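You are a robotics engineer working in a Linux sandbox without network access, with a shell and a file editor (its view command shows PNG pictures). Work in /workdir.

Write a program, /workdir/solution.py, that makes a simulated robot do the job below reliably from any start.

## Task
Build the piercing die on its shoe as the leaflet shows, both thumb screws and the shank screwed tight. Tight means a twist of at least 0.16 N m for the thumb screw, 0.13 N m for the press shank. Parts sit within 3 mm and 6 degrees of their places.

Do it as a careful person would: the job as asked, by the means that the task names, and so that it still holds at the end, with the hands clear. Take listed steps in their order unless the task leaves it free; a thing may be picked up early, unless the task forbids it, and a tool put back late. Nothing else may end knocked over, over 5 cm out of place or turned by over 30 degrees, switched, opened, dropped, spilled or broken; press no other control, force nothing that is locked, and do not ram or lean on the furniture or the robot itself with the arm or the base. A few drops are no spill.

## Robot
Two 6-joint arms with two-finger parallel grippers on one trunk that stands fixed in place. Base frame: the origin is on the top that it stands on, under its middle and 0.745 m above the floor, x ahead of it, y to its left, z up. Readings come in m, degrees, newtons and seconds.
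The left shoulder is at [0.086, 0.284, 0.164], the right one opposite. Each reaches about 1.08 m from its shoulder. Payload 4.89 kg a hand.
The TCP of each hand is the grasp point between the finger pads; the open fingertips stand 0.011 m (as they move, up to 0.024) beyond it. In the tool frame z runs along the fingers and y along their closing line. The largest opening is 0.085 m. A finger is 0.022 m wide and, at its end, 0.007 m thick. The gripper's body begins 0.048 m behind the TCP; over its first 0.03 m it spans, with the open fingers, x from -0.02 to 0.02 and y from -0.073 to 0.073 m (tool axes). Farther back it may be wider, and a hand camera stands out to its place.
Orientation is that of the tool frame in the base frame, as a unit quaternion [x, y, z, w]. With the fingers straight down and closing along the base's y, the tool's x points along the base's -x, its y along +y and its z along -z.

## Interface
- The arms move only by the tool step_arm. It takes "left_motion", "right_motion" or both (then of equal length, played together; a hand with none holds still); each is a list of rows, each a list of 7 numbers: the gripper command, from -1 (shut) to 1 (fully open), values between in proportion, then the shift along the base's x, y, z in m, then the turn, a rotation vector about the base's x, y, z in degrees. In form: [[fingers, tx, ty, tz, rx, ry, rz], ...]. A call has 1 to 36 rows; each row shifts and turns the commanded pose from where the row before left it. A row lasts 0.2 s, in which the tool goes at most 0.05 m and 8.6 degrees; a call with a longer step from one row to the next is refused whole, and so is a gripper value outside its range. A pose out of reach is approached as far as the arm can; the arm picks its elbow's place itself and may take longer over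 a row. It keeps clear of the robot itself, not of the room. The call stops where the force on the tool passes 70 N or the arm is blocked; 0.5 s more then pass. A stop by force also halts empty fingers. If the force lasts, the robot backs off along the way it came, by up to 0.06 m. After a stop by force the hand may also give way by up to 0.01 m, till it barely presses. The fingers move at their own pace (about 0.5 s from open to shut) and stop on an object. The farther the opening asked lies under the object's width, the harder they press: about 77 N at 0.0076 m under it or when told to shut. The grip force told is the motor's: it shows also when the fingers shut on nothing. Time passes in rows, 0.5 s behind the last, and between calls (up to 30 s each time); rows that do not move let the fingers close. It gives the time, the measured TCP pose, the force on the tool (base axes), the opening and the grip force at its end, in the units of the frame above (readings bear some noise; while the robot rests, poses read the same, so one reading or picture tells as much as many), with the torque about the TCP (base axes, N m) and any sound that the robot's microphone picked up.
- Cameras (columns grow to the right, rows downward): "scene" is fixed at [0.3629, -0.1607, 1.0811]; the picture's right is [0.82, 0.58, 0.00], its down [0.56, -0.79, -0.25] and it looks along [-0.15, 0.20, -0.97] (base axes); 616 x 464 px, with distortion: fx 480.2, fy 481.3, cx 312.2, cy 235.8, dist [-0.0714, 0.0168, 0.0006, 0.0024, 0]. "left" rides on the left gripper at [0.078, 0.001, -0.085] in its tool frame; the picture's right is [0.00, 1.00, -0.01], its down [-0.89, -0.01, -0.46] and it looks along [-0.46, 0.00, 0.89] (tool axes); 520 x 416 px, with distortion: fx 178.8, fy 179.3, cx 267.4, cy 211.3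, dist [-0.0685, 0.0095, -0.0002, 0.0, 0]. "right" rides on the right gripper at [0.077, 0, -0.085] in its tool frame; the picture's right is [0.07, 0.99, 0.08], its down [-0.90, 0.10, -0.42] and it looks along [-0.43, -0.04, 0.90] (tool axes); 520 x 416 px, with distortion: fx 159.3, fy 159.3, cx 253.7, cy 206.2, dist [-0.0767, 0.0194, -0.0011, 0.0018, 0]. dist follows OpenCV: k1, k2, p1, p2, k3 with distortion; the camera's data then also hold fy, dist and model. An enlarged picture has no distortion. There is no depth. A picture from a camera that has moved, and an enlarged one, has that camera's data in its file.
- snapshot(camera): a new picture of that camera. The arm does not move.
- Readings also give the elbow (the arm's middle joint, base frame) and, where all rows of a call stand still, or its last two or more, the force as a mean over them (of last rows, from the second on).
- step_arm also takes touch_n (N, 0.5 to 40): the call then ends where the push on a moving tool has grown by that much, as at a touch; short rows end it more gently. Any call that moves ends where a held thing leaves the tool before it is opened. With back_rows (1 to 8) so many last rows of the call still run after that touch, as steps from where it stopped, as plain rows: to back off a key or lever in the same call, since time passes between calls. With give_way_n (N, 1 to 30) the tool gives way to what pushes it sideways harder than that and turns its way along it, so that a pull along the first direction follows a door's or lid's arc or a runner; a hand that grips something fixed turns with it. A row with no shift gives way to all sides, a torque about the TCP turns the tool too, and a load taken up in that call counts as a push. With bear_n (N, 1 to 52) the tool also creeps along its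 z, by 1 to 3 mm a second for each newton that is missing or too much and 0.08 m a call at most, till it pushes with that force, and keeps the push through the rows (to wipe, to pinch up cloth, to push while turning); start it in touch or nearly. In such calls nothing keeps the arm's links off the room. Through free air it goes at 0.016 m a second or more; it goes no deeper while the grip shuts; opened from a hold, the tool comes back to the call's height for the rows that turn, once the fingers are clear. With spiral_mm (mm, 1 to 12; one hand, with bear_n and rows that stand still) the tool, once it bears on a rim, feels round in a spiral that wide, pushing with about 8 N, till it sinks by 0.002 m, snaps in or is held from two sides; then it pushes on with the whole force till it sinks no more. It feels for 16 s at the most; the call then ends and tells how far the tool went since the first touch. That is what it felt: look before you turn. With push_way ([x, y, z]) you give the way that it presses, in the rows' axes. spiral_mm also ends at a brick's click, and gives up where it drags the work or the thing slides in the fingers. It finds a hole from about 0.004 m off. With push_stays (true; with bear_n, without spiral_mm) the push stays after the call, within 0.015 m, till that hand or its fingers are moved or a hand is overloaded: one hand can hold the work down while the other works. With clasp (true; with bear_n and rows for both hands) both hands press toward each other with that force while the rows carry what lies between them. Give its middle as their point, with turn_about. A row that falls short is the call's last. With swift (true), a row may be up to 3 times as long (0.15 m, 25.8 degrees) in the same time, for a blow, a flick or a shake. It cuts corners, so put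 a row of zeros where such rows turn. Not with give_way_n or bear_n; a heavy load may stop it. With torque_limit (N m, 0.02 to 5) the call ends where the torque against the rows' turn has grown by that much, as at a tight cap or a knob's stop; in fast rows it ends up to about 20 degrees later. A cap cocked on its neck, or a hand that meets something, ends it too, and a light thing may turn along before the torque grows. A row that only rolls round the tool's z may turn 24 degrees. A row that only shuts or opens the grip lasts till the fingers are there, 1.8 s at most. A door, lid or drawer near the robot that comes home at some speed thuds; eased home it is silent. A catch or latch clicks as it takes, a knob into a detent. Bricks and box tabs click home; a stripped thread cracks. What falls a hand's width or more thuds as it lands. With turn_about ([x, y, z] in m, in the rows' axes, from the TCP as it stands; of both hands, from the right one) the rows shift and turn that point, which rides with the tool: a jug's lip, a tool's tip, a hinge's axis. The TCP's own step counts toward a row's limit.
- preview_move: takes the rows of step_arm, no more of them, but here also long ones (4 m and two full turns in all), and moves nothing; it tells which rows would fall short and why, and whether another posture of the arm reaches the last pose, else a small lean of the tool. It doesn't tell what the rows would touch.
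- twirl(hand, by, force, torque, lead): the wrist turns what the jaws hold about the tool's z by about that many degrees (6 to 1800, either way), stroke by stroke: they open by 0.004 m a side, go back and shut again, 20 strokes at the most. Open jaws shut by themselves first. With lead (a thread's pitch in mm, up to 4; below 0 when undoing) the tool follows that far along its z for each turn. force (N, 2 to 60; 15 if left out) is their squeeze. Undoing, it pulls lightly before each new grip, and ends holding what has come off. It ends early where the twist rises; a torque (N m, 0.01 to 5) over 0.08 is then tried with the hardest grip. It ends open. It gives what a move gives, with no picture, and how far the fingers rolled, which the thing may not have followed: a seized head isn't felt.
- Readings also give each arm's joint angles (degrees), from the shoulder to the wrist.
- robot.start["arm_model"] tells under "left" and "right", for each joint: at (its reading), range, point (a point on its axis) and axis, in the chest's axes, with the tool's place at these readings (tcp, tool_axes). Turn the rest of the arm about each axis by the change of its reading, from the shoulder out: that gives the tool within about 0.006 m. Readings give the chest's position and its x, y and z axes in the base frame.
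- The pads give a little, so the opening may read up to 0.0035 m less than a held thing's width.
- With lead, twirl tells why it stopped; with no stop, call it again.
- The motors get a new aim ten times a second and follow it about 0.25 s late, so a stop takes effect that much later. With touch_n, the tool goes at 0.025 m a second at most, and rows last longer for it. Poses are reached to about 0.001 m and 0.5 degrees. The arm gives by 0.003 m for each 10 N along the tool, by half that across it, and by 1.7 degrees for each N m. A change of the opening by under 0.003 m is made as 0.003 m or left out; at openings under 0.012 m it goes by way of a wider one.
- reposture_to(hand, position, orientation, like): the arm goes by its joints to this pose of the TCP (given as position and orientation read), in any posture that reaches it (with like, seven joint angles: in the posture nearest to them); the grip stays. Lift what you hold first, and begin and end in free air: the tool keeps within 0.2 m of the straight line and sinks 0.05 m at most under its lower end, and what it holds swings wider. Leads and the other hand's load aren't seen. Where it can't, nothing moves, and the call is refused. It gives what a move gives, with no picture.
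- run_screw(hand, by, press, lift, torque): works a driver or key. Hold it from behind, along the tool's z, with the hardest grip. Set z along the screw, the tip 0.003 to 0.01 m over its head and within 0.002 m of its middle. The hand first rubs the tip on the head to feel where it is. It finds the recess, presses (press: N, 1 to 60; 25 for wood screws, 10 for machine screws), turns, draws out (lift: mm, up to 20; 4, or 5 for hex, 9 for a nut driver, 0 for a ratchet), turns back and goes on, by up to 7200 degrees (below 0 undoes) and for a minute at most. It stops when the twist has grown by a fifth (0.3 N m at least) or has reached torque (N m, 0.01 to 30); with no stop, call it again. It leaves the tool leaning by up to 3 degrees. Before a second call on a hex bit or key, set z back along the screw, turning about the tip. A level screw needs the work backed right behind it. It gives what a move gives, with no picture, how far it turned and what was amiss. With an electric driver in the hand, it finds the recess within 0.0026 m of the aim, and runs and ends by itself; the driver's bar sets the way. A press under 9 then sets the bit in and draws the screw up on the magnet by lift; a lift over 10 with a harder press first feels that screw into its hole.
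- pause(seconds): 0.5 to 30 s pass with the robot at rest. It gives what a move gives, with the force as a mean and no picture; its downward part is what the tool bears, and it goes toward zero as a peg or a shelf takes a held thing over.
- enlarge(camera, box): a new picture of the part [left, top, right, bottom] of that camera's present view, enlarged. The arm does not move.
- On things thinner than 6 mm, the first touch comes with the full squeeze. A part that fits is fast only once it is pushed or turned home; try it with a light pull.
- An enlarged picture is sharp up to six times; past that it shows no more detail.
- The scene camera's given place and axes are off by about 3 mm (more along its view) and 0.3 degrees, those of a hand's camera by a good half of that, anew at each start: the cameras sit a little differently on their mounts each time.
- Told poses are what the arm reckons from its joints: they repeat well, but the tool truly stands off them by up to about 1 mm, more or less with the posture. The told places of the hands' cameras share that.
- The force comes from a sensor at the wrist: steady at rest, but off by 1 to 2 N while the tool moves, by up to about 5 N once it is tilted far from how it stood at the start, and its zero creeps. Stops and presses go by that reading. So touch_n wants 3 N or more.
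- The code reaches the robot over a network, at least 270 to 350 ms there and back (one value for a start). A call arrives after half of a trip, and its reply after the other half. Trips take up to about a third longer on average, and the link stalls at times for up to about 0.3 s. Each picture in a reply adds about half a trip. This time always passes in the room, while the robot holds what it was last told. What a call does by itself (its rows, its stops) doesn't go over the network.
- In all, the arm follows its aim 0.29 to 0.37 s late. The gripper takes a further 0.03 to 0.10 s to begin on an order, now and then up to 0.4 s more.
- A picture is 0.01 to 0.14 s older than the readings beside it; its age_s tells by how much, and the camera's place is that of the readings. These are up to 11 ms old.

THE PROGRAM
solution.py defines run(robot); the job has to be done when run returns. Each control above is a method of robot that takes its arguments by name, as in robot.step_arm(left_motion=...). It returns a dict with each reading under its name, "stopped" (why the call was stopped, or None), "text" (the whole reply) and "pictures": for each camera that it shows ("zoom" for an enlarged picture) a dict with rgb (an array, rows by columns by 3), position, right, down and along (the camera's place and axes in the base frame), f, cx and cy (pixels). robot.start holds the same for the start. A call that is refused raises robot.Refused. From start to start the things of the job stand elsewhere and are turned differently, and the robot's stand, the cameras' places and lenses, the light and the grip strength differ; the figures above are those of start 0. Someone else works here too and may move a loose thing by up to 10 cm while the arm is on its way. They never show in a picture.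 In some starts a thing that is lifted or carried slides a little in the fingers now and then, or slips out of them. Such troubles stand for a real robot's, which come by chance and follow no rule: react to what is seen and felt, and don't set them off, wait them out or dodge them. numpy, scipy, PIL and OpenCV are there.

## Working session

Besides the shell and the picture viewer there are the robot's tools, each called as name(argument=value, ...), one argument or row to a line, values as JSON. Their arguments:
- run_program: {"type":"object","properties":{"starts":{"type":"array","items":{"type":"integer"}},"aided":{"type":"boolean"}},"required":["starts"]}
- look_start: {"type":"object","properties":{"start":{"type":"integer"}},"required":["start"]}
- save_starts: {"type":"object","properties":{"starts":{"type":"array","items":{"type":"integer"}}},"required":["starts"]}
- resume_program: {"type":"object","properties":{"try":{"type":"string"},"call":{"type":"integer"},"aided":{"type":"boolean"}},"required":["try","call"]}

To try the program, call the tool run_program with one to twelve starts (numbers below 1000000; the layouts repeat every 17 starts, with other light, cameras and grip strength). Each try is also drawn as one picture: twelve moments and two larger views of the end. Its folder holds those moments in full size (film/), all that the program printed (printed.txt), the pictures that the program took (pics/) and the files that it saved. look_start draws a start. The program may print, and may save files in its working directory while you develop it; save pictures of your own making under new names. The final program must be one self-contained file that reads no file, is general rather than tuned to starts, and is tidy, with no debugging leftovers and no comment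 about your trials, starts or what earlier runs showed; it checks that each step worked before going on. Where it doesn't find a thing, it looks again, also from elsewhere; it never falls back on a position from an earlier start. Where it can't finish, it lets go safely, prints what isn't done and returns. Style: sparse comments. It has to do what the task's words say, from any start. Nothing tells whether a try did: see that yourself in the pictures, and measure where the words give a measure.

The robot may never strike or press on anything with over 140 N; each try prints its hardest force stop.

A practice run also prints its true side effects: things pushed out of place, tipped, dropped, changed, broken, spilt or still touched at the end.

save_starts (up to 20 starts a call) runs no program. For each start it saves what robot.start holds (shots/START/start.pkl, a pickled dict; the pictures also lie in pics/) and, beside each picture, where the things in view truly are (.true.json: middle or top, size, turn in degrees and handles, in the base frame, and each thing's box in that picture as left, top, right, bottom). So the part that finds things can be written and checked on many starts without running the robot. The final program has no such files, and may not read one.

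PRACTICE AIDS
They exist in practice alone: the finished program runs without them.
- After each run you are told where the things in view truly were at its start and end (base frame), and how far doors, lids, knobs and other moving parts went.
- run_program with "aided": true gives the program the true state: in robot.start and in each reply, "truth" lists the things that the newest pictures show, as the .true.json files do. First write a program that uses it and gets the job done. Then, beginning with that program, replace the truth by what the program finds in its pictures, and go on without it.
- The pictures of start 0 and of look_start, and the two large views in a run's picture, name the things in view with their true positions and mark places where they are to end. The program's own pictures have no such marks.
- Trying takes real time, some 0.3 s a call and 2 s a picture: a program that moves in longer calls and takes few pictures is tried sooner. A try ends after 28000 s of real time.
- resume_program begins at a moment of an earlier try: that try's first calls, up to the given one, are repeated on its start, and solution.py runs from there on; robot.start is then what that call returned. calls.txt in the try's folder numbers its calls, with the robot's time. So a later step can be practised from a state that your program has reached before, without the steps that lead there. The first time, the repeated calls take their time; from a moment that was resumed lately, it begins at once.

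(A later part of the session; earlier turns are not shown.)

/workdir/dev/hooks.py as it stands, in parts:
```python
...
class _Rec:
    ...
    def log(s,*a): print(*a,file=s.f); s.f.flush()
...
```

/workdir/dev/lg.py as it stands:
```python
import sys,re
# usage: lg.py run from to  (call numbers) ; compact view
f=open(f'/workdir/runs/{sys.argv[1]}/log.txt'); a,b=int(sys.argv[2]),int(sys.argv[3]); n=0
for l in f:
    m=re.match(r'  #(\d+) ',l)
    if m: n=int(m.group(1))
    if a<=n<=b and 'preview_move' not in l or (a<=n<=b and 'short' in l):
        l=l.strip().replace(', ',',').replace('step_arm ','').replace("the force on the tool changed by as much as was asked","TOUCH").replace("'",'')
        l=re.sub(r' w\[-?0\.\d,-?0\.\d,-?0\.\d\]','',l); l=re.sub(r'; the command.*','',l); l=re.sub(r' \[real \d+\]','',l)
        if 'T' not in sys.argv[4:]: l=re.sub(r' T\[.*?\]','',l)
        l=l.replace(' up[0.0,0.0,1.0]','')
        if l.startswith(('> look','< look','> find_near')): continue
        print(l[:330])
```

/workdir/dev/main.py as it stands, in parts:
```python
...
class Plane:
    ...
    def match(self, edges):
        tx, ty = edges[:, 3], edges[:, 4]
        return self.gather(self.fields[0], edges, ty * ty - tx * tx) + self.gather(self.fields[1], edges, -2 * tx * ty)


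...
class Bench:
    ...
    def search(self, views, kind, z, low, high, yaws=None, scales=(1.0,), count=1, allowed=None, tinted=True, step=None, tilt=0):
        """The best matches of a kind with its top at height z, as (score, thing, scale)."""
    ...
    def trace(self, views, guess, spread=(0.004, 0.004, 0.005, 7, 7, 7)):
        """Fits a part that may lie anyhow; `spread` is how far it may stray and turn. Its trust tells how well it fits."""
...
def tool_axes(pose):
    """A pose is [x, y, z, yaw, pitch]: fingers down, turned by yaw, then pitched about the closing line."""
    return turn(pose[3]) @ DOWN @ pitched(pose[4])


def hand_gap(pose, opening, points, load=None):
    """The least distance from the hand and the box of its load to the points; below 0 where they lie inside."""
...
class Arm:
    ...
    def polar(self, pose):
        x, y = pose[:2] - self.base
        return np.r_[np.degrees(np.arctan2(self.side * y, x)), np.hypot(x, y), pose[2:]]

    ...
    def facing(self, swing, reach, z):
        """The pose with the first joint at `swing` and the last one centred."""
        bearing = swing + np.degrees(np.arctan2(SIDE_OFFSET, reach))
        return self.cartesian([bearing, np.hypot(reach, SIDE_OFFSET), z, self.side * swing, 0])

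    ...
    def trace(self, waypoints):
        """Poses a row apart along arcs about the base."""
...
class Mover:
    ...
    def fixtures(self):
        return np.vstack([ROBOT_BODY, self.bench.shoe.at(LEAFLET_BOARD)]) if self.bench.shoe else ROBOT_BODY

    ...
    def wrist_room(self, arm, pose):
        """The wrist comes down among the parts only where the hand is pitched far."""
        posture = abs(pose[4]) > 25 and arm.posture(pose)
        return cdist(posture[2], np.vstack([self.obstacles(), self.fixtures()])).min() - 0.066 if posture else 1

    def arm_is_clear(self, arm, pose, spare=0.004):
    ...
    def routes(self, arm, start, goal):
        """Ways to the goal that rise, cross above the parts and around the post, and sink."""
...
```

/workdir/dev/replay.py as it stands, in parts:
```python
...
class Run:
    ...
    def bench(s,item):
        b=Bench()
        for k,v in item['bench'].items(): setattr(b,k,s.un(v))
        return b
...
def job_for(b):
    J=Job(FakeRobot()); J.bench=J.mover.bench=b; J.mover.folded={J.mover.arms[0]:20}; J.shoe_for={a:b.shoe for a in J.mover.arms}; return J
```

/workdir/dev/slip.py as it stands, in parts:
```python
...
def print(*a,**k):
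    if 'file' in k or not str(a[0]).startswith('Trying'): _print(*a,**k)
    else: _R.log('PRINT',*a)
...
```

```bash
cd /workdir && python3 dev/lg.py 024_start161 636 656 | cut -c1-230 | head -60; echo ------; python3 dev/lg.py 024_start163 490 510 | cut -c1-230 | head -50
```

```text
#636 r n1 g4.0 d[0.0,0.0,3.3]  -> t1463 p[130.5,9.6,187.8] y-79 lean[5.0,-26.5] F[-1.1,-0.3,-0.5] o12.7/43
TRUTH piercing punch [0.133,-0.005,0.154] yaw -111.0 tilt 4 [0.125,0.184]
#637 enlarge  {camera: right,box: [217,183,322,266]} ->  PIC103
> find_held PIC103 tool <piercing punch [-13.2,0.0,16.6] yaw-0.0 up[-0.47,0.0,-0.89]> -1
< find_held <piercing punch [-12.6,0.0,17.4] yaw-0.0 up[-0.48,0.0,-0.88]>
SLID <piercing punch [-13.2,0.0,16.6] yaw-0.0 up[-0.47,0.0,-0.89]> -> <piercing punch [-12.6,0.0,17.4] yaw-0.0 up[-0.48,0.0,-0.88]>
#638 r n3 g4.0 d[2.1,2.7,-20.7]  -> t1465 p[133.6,12.3,167.1] y-79 lean[5.0,-26.5] F[-1.3,-0.6,0.4] o12.7/44
TRUTH piercing punch [0.136,-0.002,0.133] yaw -111.0 tilt 4 [0.104,0.163]
#639 r n2 g4.0 d[-0.6,-0.2,0.0]  -> t1467 p[131.8,12.4,167.2] y-79 lean[5.0,-26.5] F[-1.1,-0.5,0.4] o12.7/44
TRUTH piercing punch [0.135,-0.002,0.133] yaw -111.0 tilt 4 [0.104,0.163]
#640 r n2 g4.0 d[0.7,-0.3,-0.0]  -> t1468 p[132.6,11.8,167.1] y-79 lean[5.0,-26.5] F[-0.9,-0.5,0.1] o12.7/43
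TRUTH piercing punch [0.135,-0.003,0.133] yaw -111.0 tilt 4 [0.104,0.163]
#641 r n24 g4.0 d[0.0,0.0,-46.3] {touch_n: 7} -> t1471 p[133.3,12.3,156.0] y-79 lean[5.0,-26.5] F[-1.4,-0.3,1.4] o12.7/44 stopped in row 9 (right hand): TOUCH
TRUTH piercing punch [0.136,-0.002,0.122] yaw -111.0 tilt 4 [0.093,0.152]
#642 r n8 g4.0 d[-0.1,0.0,0.0] {bear_n: 12,push_way: [0,0,-1]} -> t1474 p[133.0,12.6,156.0] y-79 lean[5.3,-26.7] F[0.1,-0.3,9.0] o12.7/44
TRUTH piercing punch [0.136,-0.002,0.122] yaw -111.0 tilt 3 [0.093,0.152]
#643 r n18 g4.0 d[0.0,0.0,-35.2] {touch_n: 7} -> t1475 p[133.2,12.8,155.8] y-79 lean[5.1,-26.6] F[-0.9,0.0,2.1] o12.7/44 stopped in row 3 (right hand): TOUCH
#644 r n8 g4.0 d[0.0,0.1,0.0] {bear_n: 12,push_way: [0,0,-1]} -> t1478 p[133.0,12.5,155.6] y-79 lean[5.1,-26.9] F[-2.4,-1.0,11.9] o12.7/43
#645 r n18 g4.0 d[0.0,0.0,-34.8] {touch_n: 7} -> t1480 p[132.7,12.7,155.5] y-79 lean[5.3,-26.9] F[-1.4,0.4,0.5] o12.7/44 stopped in row 4 (right hand): TOUCH
TRUTH piercing punch [0.136,-0.002,0.122] yaw -111.0 tilt 2 [0.093,0.152]
#646 r n8 g4.0 d[0.0,0.0,0.0] {bear_n: 12,push_way: [0,0,-1],spiral_mm: 3} -> t1497 p[132.9,15.2,154.9] y-79 lean[5.0,-26.5] F[-2.3,-2.1,6.8] o12.7/44 the right tool went since the first touch: [-0.0004,0.003,-0.0009]
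TRUTH piercing punch [0.136,0.0,0.122] yaw -111.0 tilt 0 [0.093,0.151]
#647 r n18 g4.0 d[0.0,0.0,-34.1] {touch_n: 7} -> t1499 p[133.1,15.8,154.8] y-79 lean[4.9,-26.8] F[-0.7,-0.4,0.8] o12.7/44 stopped in row 3 (right hand): TOUCH
TRUTH piercing punch [0.136,0.0,0.122] yaw -111.0 tilt 1 [0.093,0.151]
#648 r n8 g4.0 d[0.0,0.0,0.0] {bear_n: 12,push_way: [0,0,-1],spiral_mm: 6} -> t1516 p[133.0,9.9,153.7] y-79 lean[5.6,-26.5] F[1.4,-0.3,8.0] o12.7/44 the right tool went since the first touch: [0.0001,-0.0057,-0.0011]
TRUTH piercing punch [0.136,-0.004,0.122] yaw -110.0 tilt 4 [0.093,0.152]
#649 r n3 g4.0 d[0.0,0.0,34.4]  -> t1518 p[131.4,8.5,185.8] y-79 lean[5.0,-26.7] F[-1.0,0.1,-0.7] o12.7/44
TRUTH piercing punch [0.134,-0.006,0.155] yaw -110.0 tilt 4 [0.125,0.184]
#650 r n1 g4.0 d[0.0,0.0,2.3]  -> t1519 p[131.3,8.8,187.6] y-79 lean[5.0,-26.7] F[-0.5,-0.4,-0.7] o12.7/44
TRUTH piercing punch [0.134,-0.006,0.156] yaw -110.0 tilt 4 [0.127,0.186]
! insert TROUBLE the piercing punch does not go into its place
! fit_part TROUBLE the piercing punch does not go into its place
> clear_up
> set_down right
! set_down TROUBLE the right arm does not get to the piercing punchs place
#651 r n36 g4.0 d[0.0,0.0,-141.9] {touch_n: 7} -> t1552 p[132.0,9.5,153.5] y-79 lean[5.0,-26.7] F[-1.2,-0.4,0.8] o12.7/44 stopped in row 11 (right hand): TOUCH
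TRUTH piercing punch [0.135,-0.005,0.122] yaw -110.0 tilt 3 [0.093,0.152]
#652 r n2 g20.7 d[0.0,0.0,0.0]  -> t1554 p[131.9,9.3,153.4] y-79 lean[5.0,-26.7] F[-1.2,-0.8,0.4] o21.3/0
TRUTH piercing punch [0.226,-0.011,0.0] yaw -48.0 tilt 88 [-0.01,0.01]
#653 r n4 g20.7 d[0.0,0.0,46.6]  -> t1556 p[131.7,8.8,199.7] y-79 lean[5.1,-26.5] F[-1.4,-0.3,0.1] o21.3/0
TRUTH piercing punch [0.226,-0.011,0.0] yaw -48.0 tilt 87 [-0.011,0.01]
PRINT Trying again: the piercing punch does not go into its place.
> fit_part seat(piercing punch -25.1 0)
! look_for TROUBLE the right arm has no clear way
! fit_part TROUBLE the right arm has no clear way
> clear_up
#654 r n2 g29.3 d[0.0,0.0,0.0]  -> t1588 p[131.7,8.9,199.6] y-79 lean[5.1,-26.6] F[-1.3,-0.3,0.0] o29.3/0
PRINT Trying again: the right arm has no clear way.
> fit_part seat(piercing punch -25.1 0)
! look_for TROUBLE the right arm has no clear way
! fit_part TROUBLE the right arm has no clear way
> clear_up
#655 r n2 g37.3 d[0.0,0.0,0.0]  -> t1620 p[131.7,8.9,199.5] y-79 lean[5.1,-26.6] F[-1.3,-0.2,0.4] o37.2/0
PRINT Trying again: the right arm has no clear way.
> fit_part seat(piercing punch -25.1 0)
! look_for TROUBLE the right arm has no clear way
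! fit_part TROUBLE the right arm has no clear way
> clear_up
#656 r n2 g45.2 d[0.0,0.0,0.0]  -> t1651 p[131.7,8.9,200.1] y-79 lean[5.1,-26.6] F[-0.9,-0.8,-0.1] o45.2/0
> clear_up
------
#490 r n21 g85.0 d[462.3,-327.7,174.5] w[-0.3,0.5,-75.1]  -> t877 p[409.7,-150.5,299.6] y20 lean[-0.5,0.1] F[0.0,-0.1,-0.2] o85.2/0
#491 r n16 g85.0 d[-245.2,-88.9,400.4]  -> t882 p[163.7,-239.4,699.5] y20 lean[0.3,0.1] F[0.3,-0.6,0.0] o85.2/0
#492 l n24 g85.0 d[208.9,-361.2,0.0] w[0.2,-0.1,-180.0]  -> t887 p[164.4,239.1,700.0] y-20 lean[0.2,-0.3] F[0.9,1.8,0.4] o84.8/0
#493 l n16 g85.0 d[219.6,-118.0,-400.0] w[0.3,0.2,-5.2]  -> t892 p[384.6,120.8,299.9] y-25 lean[-0.2,0.2] F[0.6,0.7,0.8] o84.8/0
#495 l n16 g85.0 d[-456.7,28.7,-174.6] w[-0.2,-0.2,-17.1]  -> t896 p[-72.1,149.9,125.1] y-42 lean[0.2,0.2] F[0.5,0.4,0.7] o84.8/0
#496 enlarge  {camera: left,box: [162,50,332,186]} ->  PIC76
#498 l n9 g85.0 d[13.1,-23.8,0.2] w[-0.2,0.2,-60.0]  -> t900 p[-58.8,125.7,125.5] y-102 lean[-0.2,0.1] F[0.6,2.0,0.8] o84.8/0
#499 enlarge  {camera: left,box: [126,85,274,203]} ->  PIC77
#501 l n16 g85.0 d[-13.6,41.6,-0.2] w[-0.1,-0.2,-119.8]  -> t905 p[-72.8,167.3,124.9] y138 lean[0.3,0.0] F[0.8,0.6,0.0] o84.8/0
#502 enlarge  {camera: left,box: [232,159,337,243]} ->  PIC78
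> pin_down [PIC76,PIC77,PIC78] <guide pillar [-136.8,231.4,5.3] yaw100.8 up[-0.19,0.98,0.0] F0.60>
> find_fallen [PIC76,PIC77,PIC78] guide pillar [-0.1274  0.1819] 0.06534
< find_fallen [<guide pillar [-130.8,223.6,6.5] yaw-3.0 up[1.0,-0.05,-0.01] F0.46>,<guide pillar [-129.6,192.8,5.7] yaw100.9 up[-0.19,0.98,0.0] F0.37>]
< pin_down <guide pillar [-130.4,223.2,9.7] yaw-3.2 up[1.0,-0.06,0.02] F0.48>
#504 l n5 g85.0 d[-5.2,-62.8,5.5] w[-0.1,0.3,31.7]  -> t912 p[-77.5,105.2,130.9] y170 lean[-0.5,-0.3] F[0.0,2.2,1.2] o84.8/0
#505 enlarge  {camera: left,box: [210,163,314,246]} ->  PIC79
! look_for TROUBLE the left arm has no clear way
! fit_part TROUBLE the left arm has no clear way
> clear_up
#506 l n2 g85.0 d[0.0,0.0,0.0]  -> t914 p[-77.5,105.3,130.9] y170 lean[-0.5,-0.3] F[-0.4,2.0,1.3] o84.8/0
#507 l n6 g85.0 d[0.0,0.0,69.1]  -> t916 p[-78.0,105.0,199.7] y170 lean[-0.1,-0.2] F[0.9,1.0,-0.1] o84.8/0
PRINT Trying again: the left arm has no clear way.
> fit_part seat(guide pillar -68.4 0)
! look_for TROUBLE the left arm has no clear way
! fit_part TROUBLE the left arm has no clear way
> clear_up
#508 l n2 g85.0 d[0.0,0.0,0.0]  -> t928 p[-78.0,105.0,199.6] y170 lean[-0.1,-0.1] F[1.1,1.3,-0.1] o84.8/0
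PRINT Trying again: the left arm has no clear way.
> fit_part seat(guide pillar -68.4 0)
! look_for TROUBLE the left arm has no clear way
! fit_part TROUBLE the left arm has no clear way
> clear_up
#509 l n2 g85.0 d[0.0,0.0,0.0]  -> t940 p[-78.0,105.0,199.6] y170 lean[-0.1,-0.1] F[0.9,0.9,0.0] o84.8/0
PRINT Trying again: the left arm has no clear way.
> fit_part seat(guide pillar -68.4 0)
! look_for TROUBLE the left arm has no clear way
! fit_part TROUBLE the left arm has no clear way
> clear_up
#510 l n2 g85.0 d[0.0,0.0,0.0]  -> t953 p[-78.0,105.0,199.6] y170 lean[-0.1,-0.1] F[0.9,0.9,0.0] o84.8/0
PRINT Trying again: the left arm has no clear way.
> fit_part seat(guide pillar -68.4 0)
! look_for TROUBLE the left arm has no clear way
! fit_part TROUBLE the left arm has no clear way
> clear_up
```

```bash
cd /workdir && python3 dev/lg.py 024_start165 1030 1043 | cut -c1-230 | head -40; cat dev/replay.py
```

```text
#1030 r n16 g85.0 d[-245.2,-89.4,399.9]  -> t2168 p[164.1,-238.9,700.1] y20 lean[0.3,0.2] F[-0.6,0.7,-0.5] o85.1/0
#1031 l n24 g85.0 d[208.4,-361.2,0.5] w[0.1,-0.1,-179.9]  -> t2173 p[164.1,240.1,699.6] y-20 lean[-0.2,-0.1] F[-1.0,-0.6,-0.4] o85.1/0
#1032 l n16 g85.0 d[219.9,-119.0,-399.6] w[0.1,-0.2,-5.0]  -> t2178 p[383.6,120.8,299.9] y-25 lean[0.2,0.1] F[-1.0,-0.5,0.0] o85.1/0
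#1034 l n18 g85.0 d[-437.9,13.6,-90.1] w[0.0,0.1,-86.3]  -> t2182 p[-54.0,134.7,209.5] y-112 lean[-0.1,0.1] F[-0.5,-1.6,-1.0] o85.1/0
#1035 enlarge  {camera: left,box: [46,63,285,254]} ->  PIC159
#1037 l n13 g85.0 d[32.0,14.1,0.3] w[-0.1,-0.1,90.5]  -> t2187 p[-21.9,148.5,210.3] y-21 lean[0.1,-0.2] F[-1.1,-1.7,-0.8] o85.1/0
#1038 enlarge  {camera: left,box: [119,0,355,189]} ->  PIC160
#1040 l n24 g85.0 d[-46.8,18.2,-0.5] w[0.3,-0.1,-180.3]  -> t2194 p[-68.9,166.9,210.0] y159 lean[0.1,-0.5] F[-0.8,-1.2,-1.0] o85.1/0
#1041 enlarge  {camera: left,box: [152,156,328,296]} ->  PIC161
> update [PIC159,PIC160,PIC161] [-0.3536  0.0218] [0.0264 0.4018]
< update None
< loose 2 0
> find_fallen [PIC159,PIC160,PIC161] press shank [-0.1636  0.2118] 0.19
< find_fallen [<press shank [-79.3,149.4,10.3] yaw-1.6 up[1.0,-0.03,0.08] F0.37>]
! look_for TROUBLE the left arm has no clear way
! fit_part TROUBLE the left arm has no clear way
> clear_up
#1042 l n2 g85.0 d[0.0,0.0,0.0]  -> t2203 p[-68.9,166.8,209.9] y159 lean[0.1,-0.5] F[-1.0,-1.1,-0.8] o85.1/0
PRINT Trying again: the left arm has no clear way.
> fit_part seat(press shank 0 0)
! look_for TROUBLE the left arm has no clear way
! fit_part TROUBLE the left arm has no clear way
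> clear_up
#1043 l n2 g85.0 d[0.0,0.0,0.0]  -> t2205 p[-68.9,166.8,210.0] y159 lean[0.1,-0.5] F[-0.8,-1.2,-0.7] o85.1/0
PRINT Trying again: the left arm has no clear way.
> fit_part seat(press shank 0 0)
! look_for TROUBLE the left arm has no clear way
! fit_part TROUBLE the left arm has no clear way
> clear_up
import pickle,glob,json,re,time,sys
from PIL import Image
exec(''.join(open(f).read() for f in sorted(glob.glob('/workdir/dev/src/*.py'))))
np.set_printoptions(precision=2,suppress=True,linewidth=200)
KINDS={v.name:v for v in list(globals().values()) if isinstance(v,Kind)}
class Run:
    def __init__(s,name):
        s.name=name; s.d=f'/workdir/runs/{name}'; s.items=pickle.load(open(s.d+'/items.pkl','rb')); s.P=sorted(glob.glob(s.d+'/pics/*zoom.png'),key=lambda f:int(f.split('/')[-1].split('_')[0]))
    def pic(s,n):
        f=s.P[n-1]; j=json.load(open(f[:-3]+'json')); j=dict(j.get('camera',j) if isinstance(j.get('camera'),dict) else j); j['rgb']=np.array(Image.open(f).convert('RGB')); return j
    def un(s,x):
        if isinstance(x,tuple) and x and isinstance(x[0],str):
            if x[0]=='Thing': return Thing(KINDS.get(x[1],RACK),x[2].copy(),x[3].copy(),*x[4:])
            if x[0]=='Kind': return KINDS[x[1]]
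            if x[0]=='View': v=View(s.pic(x[1]),x[2],x[3]); v.n=x[1]; return v
            return x
        if isinstance(x,list): return [s.un(y) for y in x]
        return x
    def bench(s,item):
        b=Bench()
        for k,v in item['bench'].items(): setattr(b,k,s.un(v))
        return b
    def of(s,name): return [i for i in s.items if i['name']==name]
    def truth(s,upto):
        T=[];n=0
        for l in open(s.d+'/log.txt'):
            m=re.match(r'  #(\d+) ',l)
            if m: n=int(m[1])
            if n>upto: break
            m=re.match(r' +TRUTH (.*?) (\[.*?\]) yaw (\S+) tilt (\S+) (\[.*\])',l)
            if m: T.append(dict(name=m[1],c=np.array(eval(m[2])),yaw=float(m[3]),tilt=float(m[4]),z=eval(m[5]),n=n))
        return T
def runs(*pats): return [Run(d.split('/')[-1]) for p in pats for d in sorted(glob.glob(f'/workdir/runs/{p}*'))]
def draw(view,edges,col=(0,255,0),img=None):
    img=view.rgb.clip(0,255).astype(np.uint8).copy() if img is None else img
    for p in view.project(edges[:,:3]): cv2.circle(img,tuple(int(round(v)) for v in p),1,col,-1)
    return img
def sheet(imgs,cols,scale=1.0,f='/workdir/dev/t.png'):
    imgs=[cv2.resize(i,None,fx=scale,fy=scale,interpolation=cv2.INTER_AREA) for i in imgs]; h=max(i.shape[0] for i in imgs); w=max(i.shape[1] for i in imgs)
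    o=np.zeros((h*-(-len(imgs)//cols),w*cols,3),np.uint8)
    for k,i in enumerate(imgs): o[k//cols*h:k//cols*h+i.shape[0],k%cols*w:k%cols*w+i.shape[1]]=i
    Image.fromarray(o).save(f)
class FakeRobot:
    start=pickle.load(open('/workdir/shots/40/start.pkl','rb'))
def job_for(b):
    J=Job(FakeRobot()); J.bench=J.mover.bench=b; J.mover.folded={J.mover.arms[0]:20}; J.shoe_for={a:b.shoe for a in J.mover.arms}; return J
```

```bash
cd /workdir
cat > dev/w1.py <<'E'
exec(open('/workdir/dev/replay.py').read())
for name,ai,pose,op in (('024_start161',0,[.1317,.0089,.1996,-79,None],0.029),('024_start163',1,[-.078,.105,.1996,170,0],0.085),('024_start165',1,[-.0689,.1668,.2099,159,0],0.085)):
    R=Run(name); b=R.bench(R.items[-1]); J=job_for(b); m=J.mover; arm=m.arms[ai]; arm.asked=op; arm.readings[arm.name+'_opening']=op
    for p in ([27,-27] if pose[4] is None else [0]):
        s=np.array(pose[:4]+[p]); g=arm.facing(20,0.42,0.3)
        print(name,s,'lean',np.degrees(tool_axes(s)[:2,2]),'clear',m.arm_is_clear(arm,s,0),'wrist',round(m.wrist_room(arm,s),3),'gap',round(hand_gap(s,op,m.fixtures()),3),'polar',arm.polar(s),'routes',len(list(m.routes(arm,s,g))))
        flat=arm.trace([s,g]); print('  gap',np.array([hand_gap(q,op,m.fixtures()) for q in flat])*1000); print('  wr',np.array([m.wrist_room(arm,q) for q in flat]))
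E
python3 dev/w1.py; python3 dev/lg.py 024_start161 590 628 | grep -v TRUTH | cut -c1-200 | head -70
```

```text
024_start161 [  0.13   0.01   0.2  -79.    27.  ] lean [-4.96 25.53] clear True wrist 0.071 gap 0.032 polar [ 80.51   0.43   0.2  -79.    27.  ] routes 5
  gap [ 60.31  90.48 159.27 100.   100.   100.   100.   100.   100.   100.   100.   100.   100.  ]
  wr [1 1 1 1 1 1 1 1 1 1 1 1 1]
024_start161 [  0.13   0.01   0.2  -79.   -27.  ] lean [  4.96 -25.53] clear False wrist -0.01 gap 0.028 polar [ 80.51   0.43   0.2  -79.   -27.  ] routes 0
  gap [ 46.6   64.04 161.24 100.   100.   100.   100.   100.   100.   100.   100.   100.   100.  ]
  wr [1 1 1 1 1 1 1 1 1 1 1 1 1]
024_start163 [ -0.08   0.1    0.2  170.     0.  ] lean [0. 0.] clear True wrist 1 gap 0.035 polar [113.66   0.34   0.2  170.     0.  ] routes 0
  gap [ 15.52   1.14  -7.8  -15.3  -20.7  -19.75  -9.27 -13.07  -4.96  11.74  33.65  57.85  84.11 182.84 100.   100.   100.   100.   100.   100.   100.   100.   100.   100.  ]
  wr [1 1 1 1 1 1 1 1 1 1 1 1 1 1 1 1 1 1 1 1 1 1 1 1]
024_start165 [ -0.07   0.17   0.21 159.     0.  ] lean [0. 0.] clear True wrist 1 gap 0.057 polar [116.98   0.28   0.21 159.     0.  ] routes 0
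  gap [ 54.32  34.    17.83   8.01   3.66   4.35   9.42  13.45  23.08  37.36  48.57  57.11  67.72 195.62 100.   100.   100.   100.   100.   100.   100.   100.   100.  ]
  wr [1 1 1 1 1 1 1 1 1 1 1 1 1 1 1 1 1 1 1 1 1 1 1]
#591 r n24 g85.0 d[-41.8,26.1,0.5] w[-0.1,0.1,180.5]  -> t1314 p[253.7,186.6,120.2] y148 lean[0.2,-0.3] F[0.1,-0.1,0.7] o85.3/0
#592 enlarge  {camera: right,box: [212,127,316,210]} ->  PIC98
> pin_down [PIC96,PIC97,PIC98] <piercing punch [287.4,147.4,2.1] yaw-64.1 up[0.44,-0.9,0.04] F0.79>
> find_fallen [PIC96,PIC97,PIC98] piercing punch [0.2748 0.1733] 0.04379
< find_fallen [<piercing punch [287.2,147.3,2.4] yaw-63.5 up[0.45,-0.89,0.05] F0.76>]
< pin_down <piercing punch [287.4,147.2,1.1] yaw-63.4 up[0.45,-0.89,0.02] F0.76>
> view_deck
#594 r n19 g85.0 d[-49.4,-163.9,20.2] w[0.3,-0.1,-143.0]  -> t1324 p[204.5,22.9,140.7] y5 lean[-0.1,-0.3] F[-0.2,0.7,-0.1] o85.3/0
#595 enlarge  {camera: right,box: [135,30,392,235]} ->  PIC99
> find_built PIC99 <punch plate [134.6,16.5,93.1] yaw95.3>
< find_built <punch plate [134.2,16.4,93.1] yaw95.3>
< view_deck True
< deck <punch plate [-0.4,-0.3,0.0] yaw0.3>
> pick piercing punch
> hover_over [<piercing punch [222.0,245.1,57.6] yaw0.0>,<piercing punch [287.4,147.2,1.1] yaw-63.4 up[0.45,-0.89,0.02] F0.76>]
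#597 r n13 g21.0 d[85.0,120.3,-83.3] w[20.9,37.0,-68.5]  -> t1330 p[289.1,143.1,57.3] y-63 lean[-18.1,36.2] F[1.3,0.7,0.1] o20.8/0
< hover_over [<piercing punch [287.4,147.2,1.1] yaw-63.4 up[0.45,-0.89,0.02] F0.76>,right,[  0.2895   0.1432   0.0204 -63.3779  45.    ]]
#598 enlarge  {camera: right,box: [195,168,346,289]} ->  PIC100
> find_again PIC100 <piercing punch [287.4,147.2,1.1] yaw-63.4 up[0.45,-0.89,0.02] F0.76>
< find_again <piercing punch [287.4,147.2,1.1] yaw-63.5 up[0.45,-0.9,0.02] F0.77>
> close_on right <piercing punch [287.4,147.2,1.1] yaw-63.5 up[0.45,-0.9,0.02] F0.77> [  0.2894   0.1431   0.0204 -63.5374  45.    ]
#599 r n2 g21.0 d[0.3,0.0,-16.9]  -> t1332 p[289.5,143.1,41.0] y-64 lean[-17.7,36.4] F[1.1,0.7,0.1] o20.8/0
#600 r n7 g21.0 d[0.0,0.0,-20.6] {touch_n: 6} -> t1334 p[289.5,143.3,20.2] y-64 lean[-17.7,36.3] F[1.3,1.2,0.2] o20.8/0
#601 r n2 g4.0 d[0.0,0.0,0.0]  -> t1336 p[289.5,143.3,20.2] y-64 lean[-17.7,36.4] F[1.1,0.6,0.4] o12.7/45
< close_on True
#602 r n6 g4.0 d[0.0,0.0,35.0]  -> t1338 p[289.0,143.3,54.9] y-64 lean[-17.7,36.3] F[0.9,1.1,-1.6] o12.7/44
< pick right
> insert right seat(piercing punch -25.1 0) <piercing punch [136.3,-6.8,102.4] yaw95.3>
#604 r n20 g4.0 d[-156.3,-131.4,140.7] w[-84.1,-28.1,-15.2]  -> t1344 p[134.1,11.6,196.5] y-79 lean[7.5,-39.0] F[-1.4,0.1,-1.0] o12.7/46
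#605 enlarge  {camera: right,box: [210,168,327,262]} ->  PIC101
> find_held PIC101 tool <piercing punch [-10.4,-0.0,16.6] yaw-0.0 up[-0.7,0.0,-0.72]> 0.07
< find_held <piercing punch [-10.4,-0.0,16.6] yaw-0.0 up[-0.7,0.0,-0.72]>
#606 r n3 g4.0 d[-1.4,0.3,-34.1]  -> t1347 p[132.3,11.9,162.5] y-79 lean[7.4,-39.1] F[-0.7,-0.4,-0.3] o12.7/45
#607 r n2 g4.0 d[0.4,-0.1,-0.0]  -> t1348 p[132.3,11.9,162.5] y-79 lean[7.4,-39.1] F[-0.7,-0.2,-0.2] o12.7/45
#608 r n2 g4.0 d[0.4,-0.1,-0.0]  -> t1350 p[132.3,11.9,162.5] y-79 lean[7.4,-39.1] F[-0.9,-0.2,-0.3] o12.7/45
#609 r n2 g4.0 d[0.4,-0.1,-0.0]  -> t1351 p[133.6,11.8,162.4] y-79 lean[7.4,-39.1] F[-2.1,-0.5,-0.5] o12.7/45
#610 r n2 g4.0 d[-0.5,-0.0,0.1]  -> t1352 p[132.8,11.7,162.3] y-79 lean[7.4,-39.1] F[-1.6,-0.2,-0.6] o12.7/45
#611 r n22 g4.0 d[0.0,0.0,-43.0] {touch_n: 7} -> t1355 p[132.9,12.2,156.0] y-79 lean[7.5,-39.2] F[-0.8,-0.9,0.6] o12.7/45 stopped in row 6 (right hand): TOUCH
#612 r n8 g4.0 d[0.1,-0.1,0.0] {bear_n: 12,push_way: [0,0,-1]} -> t1357 p[133.1,12.7,155.8] y-79 lean[7.3,-39.5] F[-2.8,0.0,12.6] o12.7/45
#613 r n19 g4.0 d[0.0,0.0,-36.5] {touch_n: 7} -> t1359 p[132.7,12.6,155.4] y-79 lean[7.6,-39.5] F[-1.5,-0.7,0.0] o12.7/46 stopped in row 4 (right hand): TOUCH
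#614 r n8 g4.0 d[0.0,-0.1,0.0] {bear_n: 12,push_way: [0,0,-1]} -> t1362 p[132.7,12.5,155.5] y-79 lean[7.8,-39.2] F[-1.8,0.7,11.6] o12.7/46
#615 r n19 g4.0 d[0.0,0.0,-36.2] {touch_n: 7} -> t1363 p[132.9,12.9,155.3] y-79 lean[7.7,-39.4] F[-1.8,-0.3,-0.5] o12.7/46 stopped in row 3 (right hand): TOUCH
#616 r n8 g4.0 d[0.0,0.0,0.0] {bear_n: 12,push_way: [0,0,-1],spiral_mm: 3} -> t1381 p[134.7,11.4,154.4] y-81 lean[6.3,-39.3] F[-1.8,2.1,6.3] o12.7/45 the right tool went since the first touch: [0.0015
#617 r n18 g4.0 d[0.0,0.0,-35.1] {touch_n: 7} -> t1382 p[134.9,10.5,154.6] y-81 lean[6.0,-39.3] F[-1.8,0.5,0.2] o12.7/46 stopped in row 3 (right hand): TOUCH
#618 r n8 g4.0 d[0.0,0.0,0.0] {bear_n: 12,push_way: [0,0,-1],spiral_mm: 6} -> t1400 p[135.5,7.3,149.4] y-83 lean[4.8,-40.4] F[0.4,3.1,6.7] o12.7/46 the right tool went since the first touch: [0.0007,-
#619 r n3 g4.0 d[0.0,0.0,34.0]  -> t1402 p[135.1,5.2,180.8] y-83 lean[4.7,-40.5] F[-1.6,-0.3,-1.9] o12.7/45
#620 r n1 g4.0 d[0.0,0.0,2.6]  -> t1403 p[135.3,5.0,183.7] y-83 lean[4.7,-40.5] F[-1.3,-1.0,-1.4] o12.7/46
#621 enlarge  {camera: right,box: [210,168,327,262]} ->  PIC102
> find_held PIC102 tool <piercing punch [-10.4,-0.0,16.6] yaw-0.0 up[-0.7,0.0,-0.72]> 0.03
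< find_held <piercing punch [-13.2,0.0,16.6] yaw-0.0 up[-0.47,0.0,-0.89]>
SLID <piercing punch [-10.4,-0.0,16.6] yaw-0.0 up[-0.7,0.0,-0.72]> -> <piercing punch [-13.2,0.0,16.6] yaw-0.0 up[-0.47,0.0,-0.89]>
#622 r n4 g4.0 d[-2.7,7.3,-17.4] w[17.4,2.3,3.8]  -> t1406 p[132.7,13.4,166.5] y-79 lean[5.0,-26.2] F[-0.8,-0.5,0.1] o12.7/45
#623 r n2 g4.0 d[-0.0,-0.7,-0.2]  -> t1407 p[132.4,12.0,166.3] y-79 lean[5.0,-26.4] F[-1.0,-0.4,0.0] o12.7/45
#624 r n2 g4.0 d[0.2,0.4,-0.1]  -> t1409 p[132.4,12.0,166.3] y-79 lean[5.0,-26.4] F[-1.0,-0.3,0.1] o12.7/45
#625 r n2 g4.0 d[0.2,0.4,-0.1]  -> t1410 p[133.2,12.6,165.8] y-79 lean[5.0,-26.4] F[-1.0,-0.5,-0.4] o12.7/45
#626 r n2 g4.0 d[-0.4,-0.0,0.3]  -> t1412 p[133.1,12.6,165.9] y-79 lean[5.0,-26.4] F[-1.0,-0.3,-0.3] o12.7/45
#627 r n23 g4.0 d[0.0,0.0,-45.1] {touch_n: 7} -> t1414 p[132.7,13.3,158.8] y-79 lean[5.0,-26.4] F[-0.7,0.2,1.5] o12.7/46 stopped in row 7 (right hand): TOUCH
#628 r n8 g4.0 d[0.0,0.1,0.0] {bear_n: 12,push_way: [0,0,-1]} -> t1417 p[132.7,13.8,158.7] y-79 lean[5.1,-26.6] F[-1.4,-0.7,11.8] o12.7/45
```

```bash
cd /workdir && python3 dev/lg.py 024_start161 563 570 | cut -c1-200 | head -30;  python3 dev/lg.py 024_start161 598 635 | grep -E "TRUTH|SLID|find_held <|spiral" | cut -c1-160 | head -40; echo; python3 dev/lg.py 024_start160 486 580 | grep -v "> \|< hover\|< find_again\|n2 g\|enlarge" | cut -c1-170 | head -120
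```

```text
#564 r n13 g21.0 d[84.8,117.0,-82.2] w[22.6,35.4,-74.3]  -> t1246 p[289.9,139.5,57.7] y-69 lean[-14.3,38.0] F[1.8,0.7,0.0] o20.8/0
< hover_over [<piercing punch [287.7,143.9,1.9] yaw-69.5 up[0.35,-0.94,0.04] F0.74>,right,[  0.2893   0.1396   0.021  -69.5093  45.    ]]
#565 enlarge  {camera: right,box: [196,169,345,288]} ->  PIC92
> find_again PIC92 <piercing punch [287.7,143.9,1.9] yaw-69.5 up[0.35,-0.94,0.04] F0.74>
< find_again <piercing punch [288.0,143.6,1.9] yaw-69.8 up[0.35,-0.94,0.04] F0.77>
> close_on right <piercing punch [288.0,143.6,1.9] yaw-69.8 up[0.35,-0.94,0.04] F0.77> [  0.2895   0.1394   0.021  -69.7676  45.    ]
#566 r n2 g21.0 d[-0.4,-0.1,-16.6]  -> t1248 p[289.2,139.9,41.3] y-70 lean[-13.8,38.0] F[1.6,1.3,-0.3] o20.8/0
#567 r n2 g21.0 d[0.2,-0.4,-0.1]  -> t1249 p[289.8,139.3,41.2] y-70 lean[-13.8,37.9] F[1.3,0.9,-0.5] o20.8/0
#568 r n7 g21.0 d[0.0,0.0,-20.2] {touch_n: 6} -> t1252 p[289.4,139.1,20.9] y-70 lean[-13.8,38.0] F[1.0,0.8,-0.2] o20.8/0
#569 r n2 g4.0 d[0.0,0.0,0.0]  -> t1253 p[289.4,139.1,20.9] y-70 lean[-13.9,37.9] F[1.0,1.1,-0.2] o12.7/46
< close_on True
#570 r n6 g4.0 d[0.0,0.0,35.0]  -> t1256 p[289.6,139.2,55.7] y-70 lean[-13.9,37.9] F[1.3,1.1,-1.2] o12.7/47
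TRUTH piercing punch [0.278,0.171,0.034] yaw -155.0 tilt 87 [0.024,0.044]
< pick right
> insert right seat(piercing punch -25.1 0) <piercing punch [136.7,-6.7,102.4] yaw95.3>
TRUTH piercing punch [0.274,0.173,0.0] yaw -148.0 tilt 87 [-0.01,0.01]
TRUTH piercing punch [0.274,0.173,0.034] yaw -148.0 tilt 87 [0.024,0.045]
TRUTH piercing punch [0.138,-0.009,0.162] yaw -110.0 tilt 3 [0.133,0.192]
< find_held <piercing punch [-10.4,-0.0,16.6] yaw-0.0 up[-0.7,0.0,-0.72]>
TRUTH piercing punch [0.136,-0.008,0.128] yaw -110.0 tilt 3 [0.099,0.158]
TRUTH piercing punch [0.137,-0.009,0.128] yaw -110.0 tilt 3 [0.099,0.158]
TRUTH piercing punch [0.137,-0.008,0.122] yaw -110.0 tilt 3 [0.093,0.151]
TRUTH piercing punch [0.137,-0.008,0.122] yaw -111.0 tilt 4 [0.093,0.152]
TRUTH piercing punch [0.137,-0.008,0.122] yaw -111.0 tilt 5 [0.092,0.152]
#616 r n8 g4.0 d[0.0,0.0,0.0] {bear_n: 12,push_way: [0,0,-1],spiral_mm: 3} -> t1381 p[134.7,11.4,154.4] y-81 lean[6.3,-39.3] F[-1.8,2.1,6.3] o12.7/45 the right 
TRUTH piercing punch [0.138,-0.01,0.122] yaw -115.0 tilt 5 [0.093,0.152]
TRUTH piercing punch [0.138,-0.011,0.122] yaw -115.0 tilt 5 [0.093,0.152]
#618 r n8 g4.0 d[0.0,0.0,0.0] {bear_n: 12,push_way: [0,0,-1],spiral_mm: 6} -> t1400 p[135.5,7.3,149.4] y-83 lean[4.8,-40.4] F[0.4,3.1,6.7] o12.7/46 the right to
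TRUTH guide pillar [0.128,0.079,0.05] yaw 137.0 tilt 2 [0.0,0.101]
TRUTH die spring [0.128,0.079,0.066] yaw 137.0 tilt 0 [0.048,0.084]
TRUTH guide pillar [0.14,-0.047,0.051] yaw 131.0 tilt 2 [0.0,0.101]
TRUTH die spring [0.141,-0.048,0.066] yaw 81.0 tilt 0 [0.048,0.084]
TRUTH piercing punch [0.139,-0.02,0.12] yaw -118.0 tilt 20 [0.09,0.15]
TRUTH punch plate [0.135,0.014,0.089] yaw -84.0 tilt 0 [0.084,0.093]
TRUTH piercing punch [0.138,-0.022,0.151] yaw -118.0 tilt 20 [0.121,0.181]
TRUTH piercing punch [0.138,-0.022,0.154] yaw -118.0 tilt 20 [0.124,0.184]
< find_held <piercing punch [-13.2,0.0,16.6] yaw-0.0 up[-0.47,0.0,-0.89]>
SLID <piercing punch [-10.4,-0.0,16.6] yaw-0.0 up[-0.7,0.0,-0.72]> -> <piercing punch [-13.2,0.0,16.6] yaw-0.0 up[-0.47,0.0,-0.89]>
TRUTH piercing punch [0.136,-0.004,0.13] yaw -113.0 tilt 3 [0.101,0.159]
TRUTH piercing punch [0.136,-0.005,0.13] yaw -113.0 tilt 3 [0.1,0.159]
TRUTH piercing punch [0.136,-0.004,0.122] yaw -113.0 tilt 3 [0.093,0.152]
TRUTH piercing punch [0.136,-0.003,0.122] yaw -113.0 tilt 3 [0.093,0.152]
#632 r n8 g4.0 d[0.0,0.0,0.0] {bear_n: 12,push_way: [0,0,-1],spiral_mm: 3} -> t1440 p[131.7,16.0,157.0] y-80 lean[4.8,-26.5] F[-2.5,-2.1,6.4] o12.7/43 the right
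TRUTH guide pillar [0.14,-0.047,0.05] yaw 131.0 tilt 2 [0.0,0.101]
TRUTH piercing punch [0.135,0.0,0.122] yaw -112.0 tilt 0 [0.093,0.151]
TRUTH piercing punch [0.135,0.001,0.122] yaw -111.0 tilt 0 [0.093,0.151]
#634 r n8 g4.0 d[0.0,0.0,0.0] {bear_n: 12,push_way: [0,0,-1],spiral_mm: 6} -> t1460 p[131.4,10.3,156.0] y-79 lean[5.3,-26.4] F[1.5,-0.2,8.7] o12.7/44 the right 
TRUTH piercing punch [0.134,-0.004,0.122] yaw -111.0 tilt 4 [0.093,0.152]
TRUTH piercing punch [0.133,-0.005,0.15] yaw -111.0 tilt 4 [0.121,0.18]

< close_on True
TRUTH piercing punch [0.244,0.06,0.03] yaw 80.0 tilt 87 [0.019,0.041]
< pick right
TRUTH piercing punch [0.154,-0.039,0.163] yaw 154.0 tilt 1 [0.133,0.194]
< find_held <piercing punch [-9.5,0.0,16.2] yaw-0.0 up[-0.68,-0.0,-0.73]>
TRUTH piercing punch [0.154,-0.039,0.131] yaw 155.0 tilt 1 [0.101,0.162]
TRUTH piercing punch [0.154,-0.039,0.083] yaw 155.0 tilt 1 [0.053,0.114]
TRUTH piercing punch [0.152,-0.04,0.077] yaw 152.0 tilt 6 [0.046,0.109]
< insert 0.01008
TRUTH piercing punch [0.153,-0.039,0.077] yaw 152.0 tilt 7 [0.046,0.109]
TRUTH punch plate [0.152,-0.015,0.089] yaw -84.0 tilt 0 [0.085,0.094]
TRUTH guide pillar [0.157,-0.081,0.049] yaw 91.0 tilt 1 [-0.004,0.102]
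TRUTH punch plate [0.152,-0.014,0.089] yaw -84.0 tilt 0 [0.085,0.094]
TRUTH piercing punch [0.152,-0.039,0.077] yaw 152.0 tilt 7 [0.046,0.108]
TRUTH punch plate [0.151,-0.014,0.089] yaw -85.0 tilt 0 [0.084,0.094]
< touch_top 0.003443
! fit_part TROUBLE the piercing punch does not sit in its place
PRINT Trying again: the piercing punch does not sit in its place.
< find_built <punch plate [151.2,-14.3,94.4] yaw95.4>
< view_deck True
< deck <punch plate [0.6,-0.7,0.0] yaw0.1>
< find_near <piercing punch [155.0,-37.7,107.7] yaw0.0>
< notice False
TRUTH guide pillar [0.145,0.052,0.049] yaw -88.0 tilt 1 [-0.004,0.103]
TRUTH die spring [0.159,-0.08,0.066] yaw 104.0 tilt 0 [0.047,0.085]
TRUTH guide pillar [0.158,-0.081,0.049] yaw 90.0 tilt 2 [-0.004,0.103]
TRUTH spacer ring [0.158,-0.081,0.031] yaw 53.0 tilt 0 [0.022,0.039]
TRUTH die spring [0.145,0.053,0.066] yaw 27.0 tilt 0 [0.047,0.085]
TRUTH piercing punch [0.155,-0.037,0.078] yaw 152.0 tilt 2 [0.047,0.108]
TRUTH stripper plate [0.152,-0.014,0.043] yaw -84.0 tilt 0 [0.039,0.047]
TRUTH punch plate [0.153,-0.013,0.089] yaw -84.0 tilt 0 [0.084,0.094]
< close_on True
TRUTH die spring [0.158,-0.08,0.066] yaw 104.0 tilt 0 [0.047,0.085]
TRUTH piercing punch [0.155,-0.038,0.112] yaw 152.0 tilt 2 [0.082,0.143]
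TRUTH punch plate [0.152,-0.013,0.089] yaw -85.0 tilt 0 [0.085,0.094]
< pick right
TRUTH piercing punch [0.153,-0.04,0.158] yaw -113.0 tilt 2 [0.127,0.188]
< find_held <piercing punch [-0.3,-0.0,10.7] yaw-0.0 up[-0.0,-0.0,-1.0]>
TRUTH piercing punch [0.153,-0.041,0.133] yaw -113.0 tilt 2 [0.102,0.163]
TRUTH piercing punch [0.154,-0.04,0.132] yaw -113.0 tilt 2 [0.102,0.163]
TRUTH piercing punch [0.153,-0.04,0.132] yaw -113.0 tilt 2 [0.102,0.163]
TRUTH piercing punch [0.154,-0.04,0.125] yaw -113.0 tilt 3 [0.094,0.155]
TRUTH guide pillar [0.158,-0.081,0.049] yaw 90.0 tilt 1 [-0.004,0.103]
TRUTH piercing punch [0.154,-0.039,0.125] yaw -113.0 tilt 7 [0.094,0.156]
TRUTH piercing punch [0.154,-0.04,0.125] yaw -113.0 tilt 7 [0.094,0.156]
TRUTH piercing punch [0.154,-0.04,0.125] yaw -113.0 tilt 9 [0.094,0.156]
TRUTH guide pillar [0.145,0.051,0.049] yaw -88.0 tilt 1 [-0.004,0.102]
TRUTH die spring [0.158,-0.081,0.066] yaw 104.0 tilt 0 [0.047,0.085]
TRUTH piercing punch [0.144,-0.052,0.113] yaw -109.0 tilt 51 [0.088,0.139]
TRUTH piercing punch [0.052,-0.118,0.01] yaw 155.0 tilt 72 [-0.009,0.028]
< insert 0.003034
< touch_top -0.006057
! fit_part TROUBLE the piercing punch does not sit in its place
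PRINT Trying again: the piercing punch does not sit in its place.
< find_built <punch plate [152.2,-15.1,94.4] yaw95.6>
< view_deck True
< deck <punch plate [-0.2,-1.7,0.0] yaw0.3>
< find_near <piercing punch [234.1,240.2,57.3] yaw0.0>
< notice False
< close_on True
TRUTH piercing punch [0.235,0.24,0.062] yaw 90.0 tilt 0 [0.031,0.092]
< pick right
TRUTH piercing punch [0.235,0.24,0.061] yaw 90.0 tilt 0 [0.031,0.092]
TRUTH piercing punch [0.155,-0.04,0.155] yaw 82.0 tilt 0 [0.125,0.185]
< find_held <piercing punch [0.3,0.0,11.5] yaw-0.0 up[0.0,0.0,-1.0]>
TRUTH piercing punch [0.156,-0.04,0.132] yaw 82.0 tilt 0 [0.102,0.163]
TRUTH piercing punch [0.156,-0.04,0.131] yaw 82.0 tilt 0 [0.101,0.162]
TRUTH piercing punch [0.155,-0.039,0.077] yaw 82.0 tilt 0 [0.047,0.108]
TRUTH piercing punch [0.155,-0.04,0.074] yaw 85.0 tilt 1 [0.043,0.104]
< insert 0.003846
TRUTH piercing punch [0.155,-0.039,0.074] yaw 85.0 tilt 1 [0.043,0.104]
< touch_top -0.000157
< find_built <punch plate [152.0,-15.0,94.4] yaw95.6>
< view_deck True
< deck <punch plate [-0.2,-1.5,0.0] yaw0.3>
! hover_over TROUBLE no hand can get at the piercing punch
! pick TROUBLE no hand can get at the piercing punch
! fit_part TROUBLE no hand can get at the piercing punch
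PRINT Trying again: no hand can get at the piercing punch.
```

```bash
cd /workdir && cat > dev/w2.py <<'E'
import sys,re,glob,collections
tot=collections.Counter()
for d in [d for p in sys.argv[1:] for d in sorted(glob.glob('/workdir/runs/%s*'%p))]:
    on=False;n=0
    for l in open(d+'/log.txt'):
        m=re.match(r'  #(\d+) ',l)
        if m: n=int(m[1])
        if l.startswith('> insert'):
            on=True; kind=re.search(r'seat\(([a-z ]+)',l)[1].strip(); sp=0; be=0; n0=n; pitch=0
        elif on and m:
            sp+='spiral_mm' in l; be+='bear_n' in l
            k=re.search(r'lean\[(\S+), ?(\S+)\]',l)
            if k: pitch=(float(k[1])**2+float(k[2])**2)**.5
        elif on and l.startswith(('< insert','! insert')):
            on=False; tot[kind]+=1
            if sp: print(d[-12:],n0,kind,'pitch %.0f'%pitch,'bears',be,'spirals',sp,l.strip()[8:50])
print(dict(tot))
E
python3 dev/w2.py 015 020 022 023 024; grep -n "def squared" -A16 dev/src/*.py | head -40
```

```text
/015_start32 539 thumb screw pitch 2 bears 12 spirals 6  TROUBLE the thumb screw does not go into 
/015_start33 523 thumb screw pitch 3 bears 3 spirals 1  0.003297
/015_start33 583 press shank pitch 1 bears 3 spirals 1  0.008131
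020_start125 411 thumb screw pitch 1 bears 3 spirals 1  0.006856
020_start125 606 press shank pitch 0 bears 4 spirals 2  0.006389
022_start152 525 punch plate pitch 0 bears 3 spirals 1  0.002737
022_start152 632 top plate pitch 1 bears 12 spirals 6  TROUBLE the top plate does not go into it
022_start152 698 top plate pitch 0 bears 12 spirals 6  TROUBLE the top plate does not go into it
022_start152 764 top plate pitch 0 bears 12 spirals 6  TROUBLE the top plate does not go into it
022_start155 278 gauge pin pitch 43 bears 3 spirals 1  0.005045
023_start159 359 spacer ring pitch 0 bears 12 spirals 6  TROUBLE the spacer ring does not go into 
023_start161 248 guide pillar pitch 0 bears 3 spirals 1  0.001101
023_start163 160 die button pitch 1 bears 3 spirals 1  0.000636
024_start160 524 piercing punch pitch 1 bears 3 spirals 1  0.003034
024_start161 602 piercing punch pitch 27 bears 12 spirals 6  TROUBLE the piercing punch does not go in
024_start164 318 guide pillar pitch 3 bears 7 spirals 3  0.00112
024_start165 398 stripper plate pitch 18 bears 12 spirals 6  TROUBLE the stripper plate does not go in
024_start165 719 thumb screw pitch 2 bears 3 spirals 1  -0.006156
{'die button': 85, 'gauge pin': 118, 'guide pillar': 75, 'spacer ring': 77, 'stripper plate': 38, 'die spring': 70, 'punch plate': 34, 'piercing punch': 60, 'top plate': 31, 'thumb screw': 44, 'press shank': 23}
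dev/src/c_find.py:37:def squared(thing):
dev/src/c_find.py-38-    """The same thing; a round one is turned about its own axis till its y axis is level."""
dev/src/c_find.py-39-    x, y, _ = thing.axes[:, 2]
dev/src/c_find.py-40-    return thing if thing.kind.length else replace(thing, axes=turn(np.degrees(np.arctan2(y, x + 1e-6))) @ pitched(thing.tilt))
dev/src/c_find.py-41-
dev/src/c_find.py-42-
dev/src/c_find.py-43-def corners(kind, z=0.0):
dev/src/c_find.py-44-    return np.array([[-1, -1, 1], [1, -1, 1], [1, 1, 1], [-1, 1, 1]]) * [kind.length / 2, kind.width / 2, z]
dev/src/c_find.py-45-
dev/src/c_find.py-46-
dev/src/c_find.py-47-def outline(kind, z=0.0):
dev/src/c_find.py-48-    if not kind.length:
dev/src/c_find.py-49-        return circle(0, 0, kind.width / 2, z, 24)
dev/src/c_find.py-50-    c = corners(kind, z)
dev/src/c_find.py-51-    return np.vstack([line(c[i - 1], c[i], int(np.linalg.norm(c[i] - c[i - 1]) / 2.5)) for i in range(4)])
dev/src/c_find.py-52-
dev/src/c_find.py-53-
```

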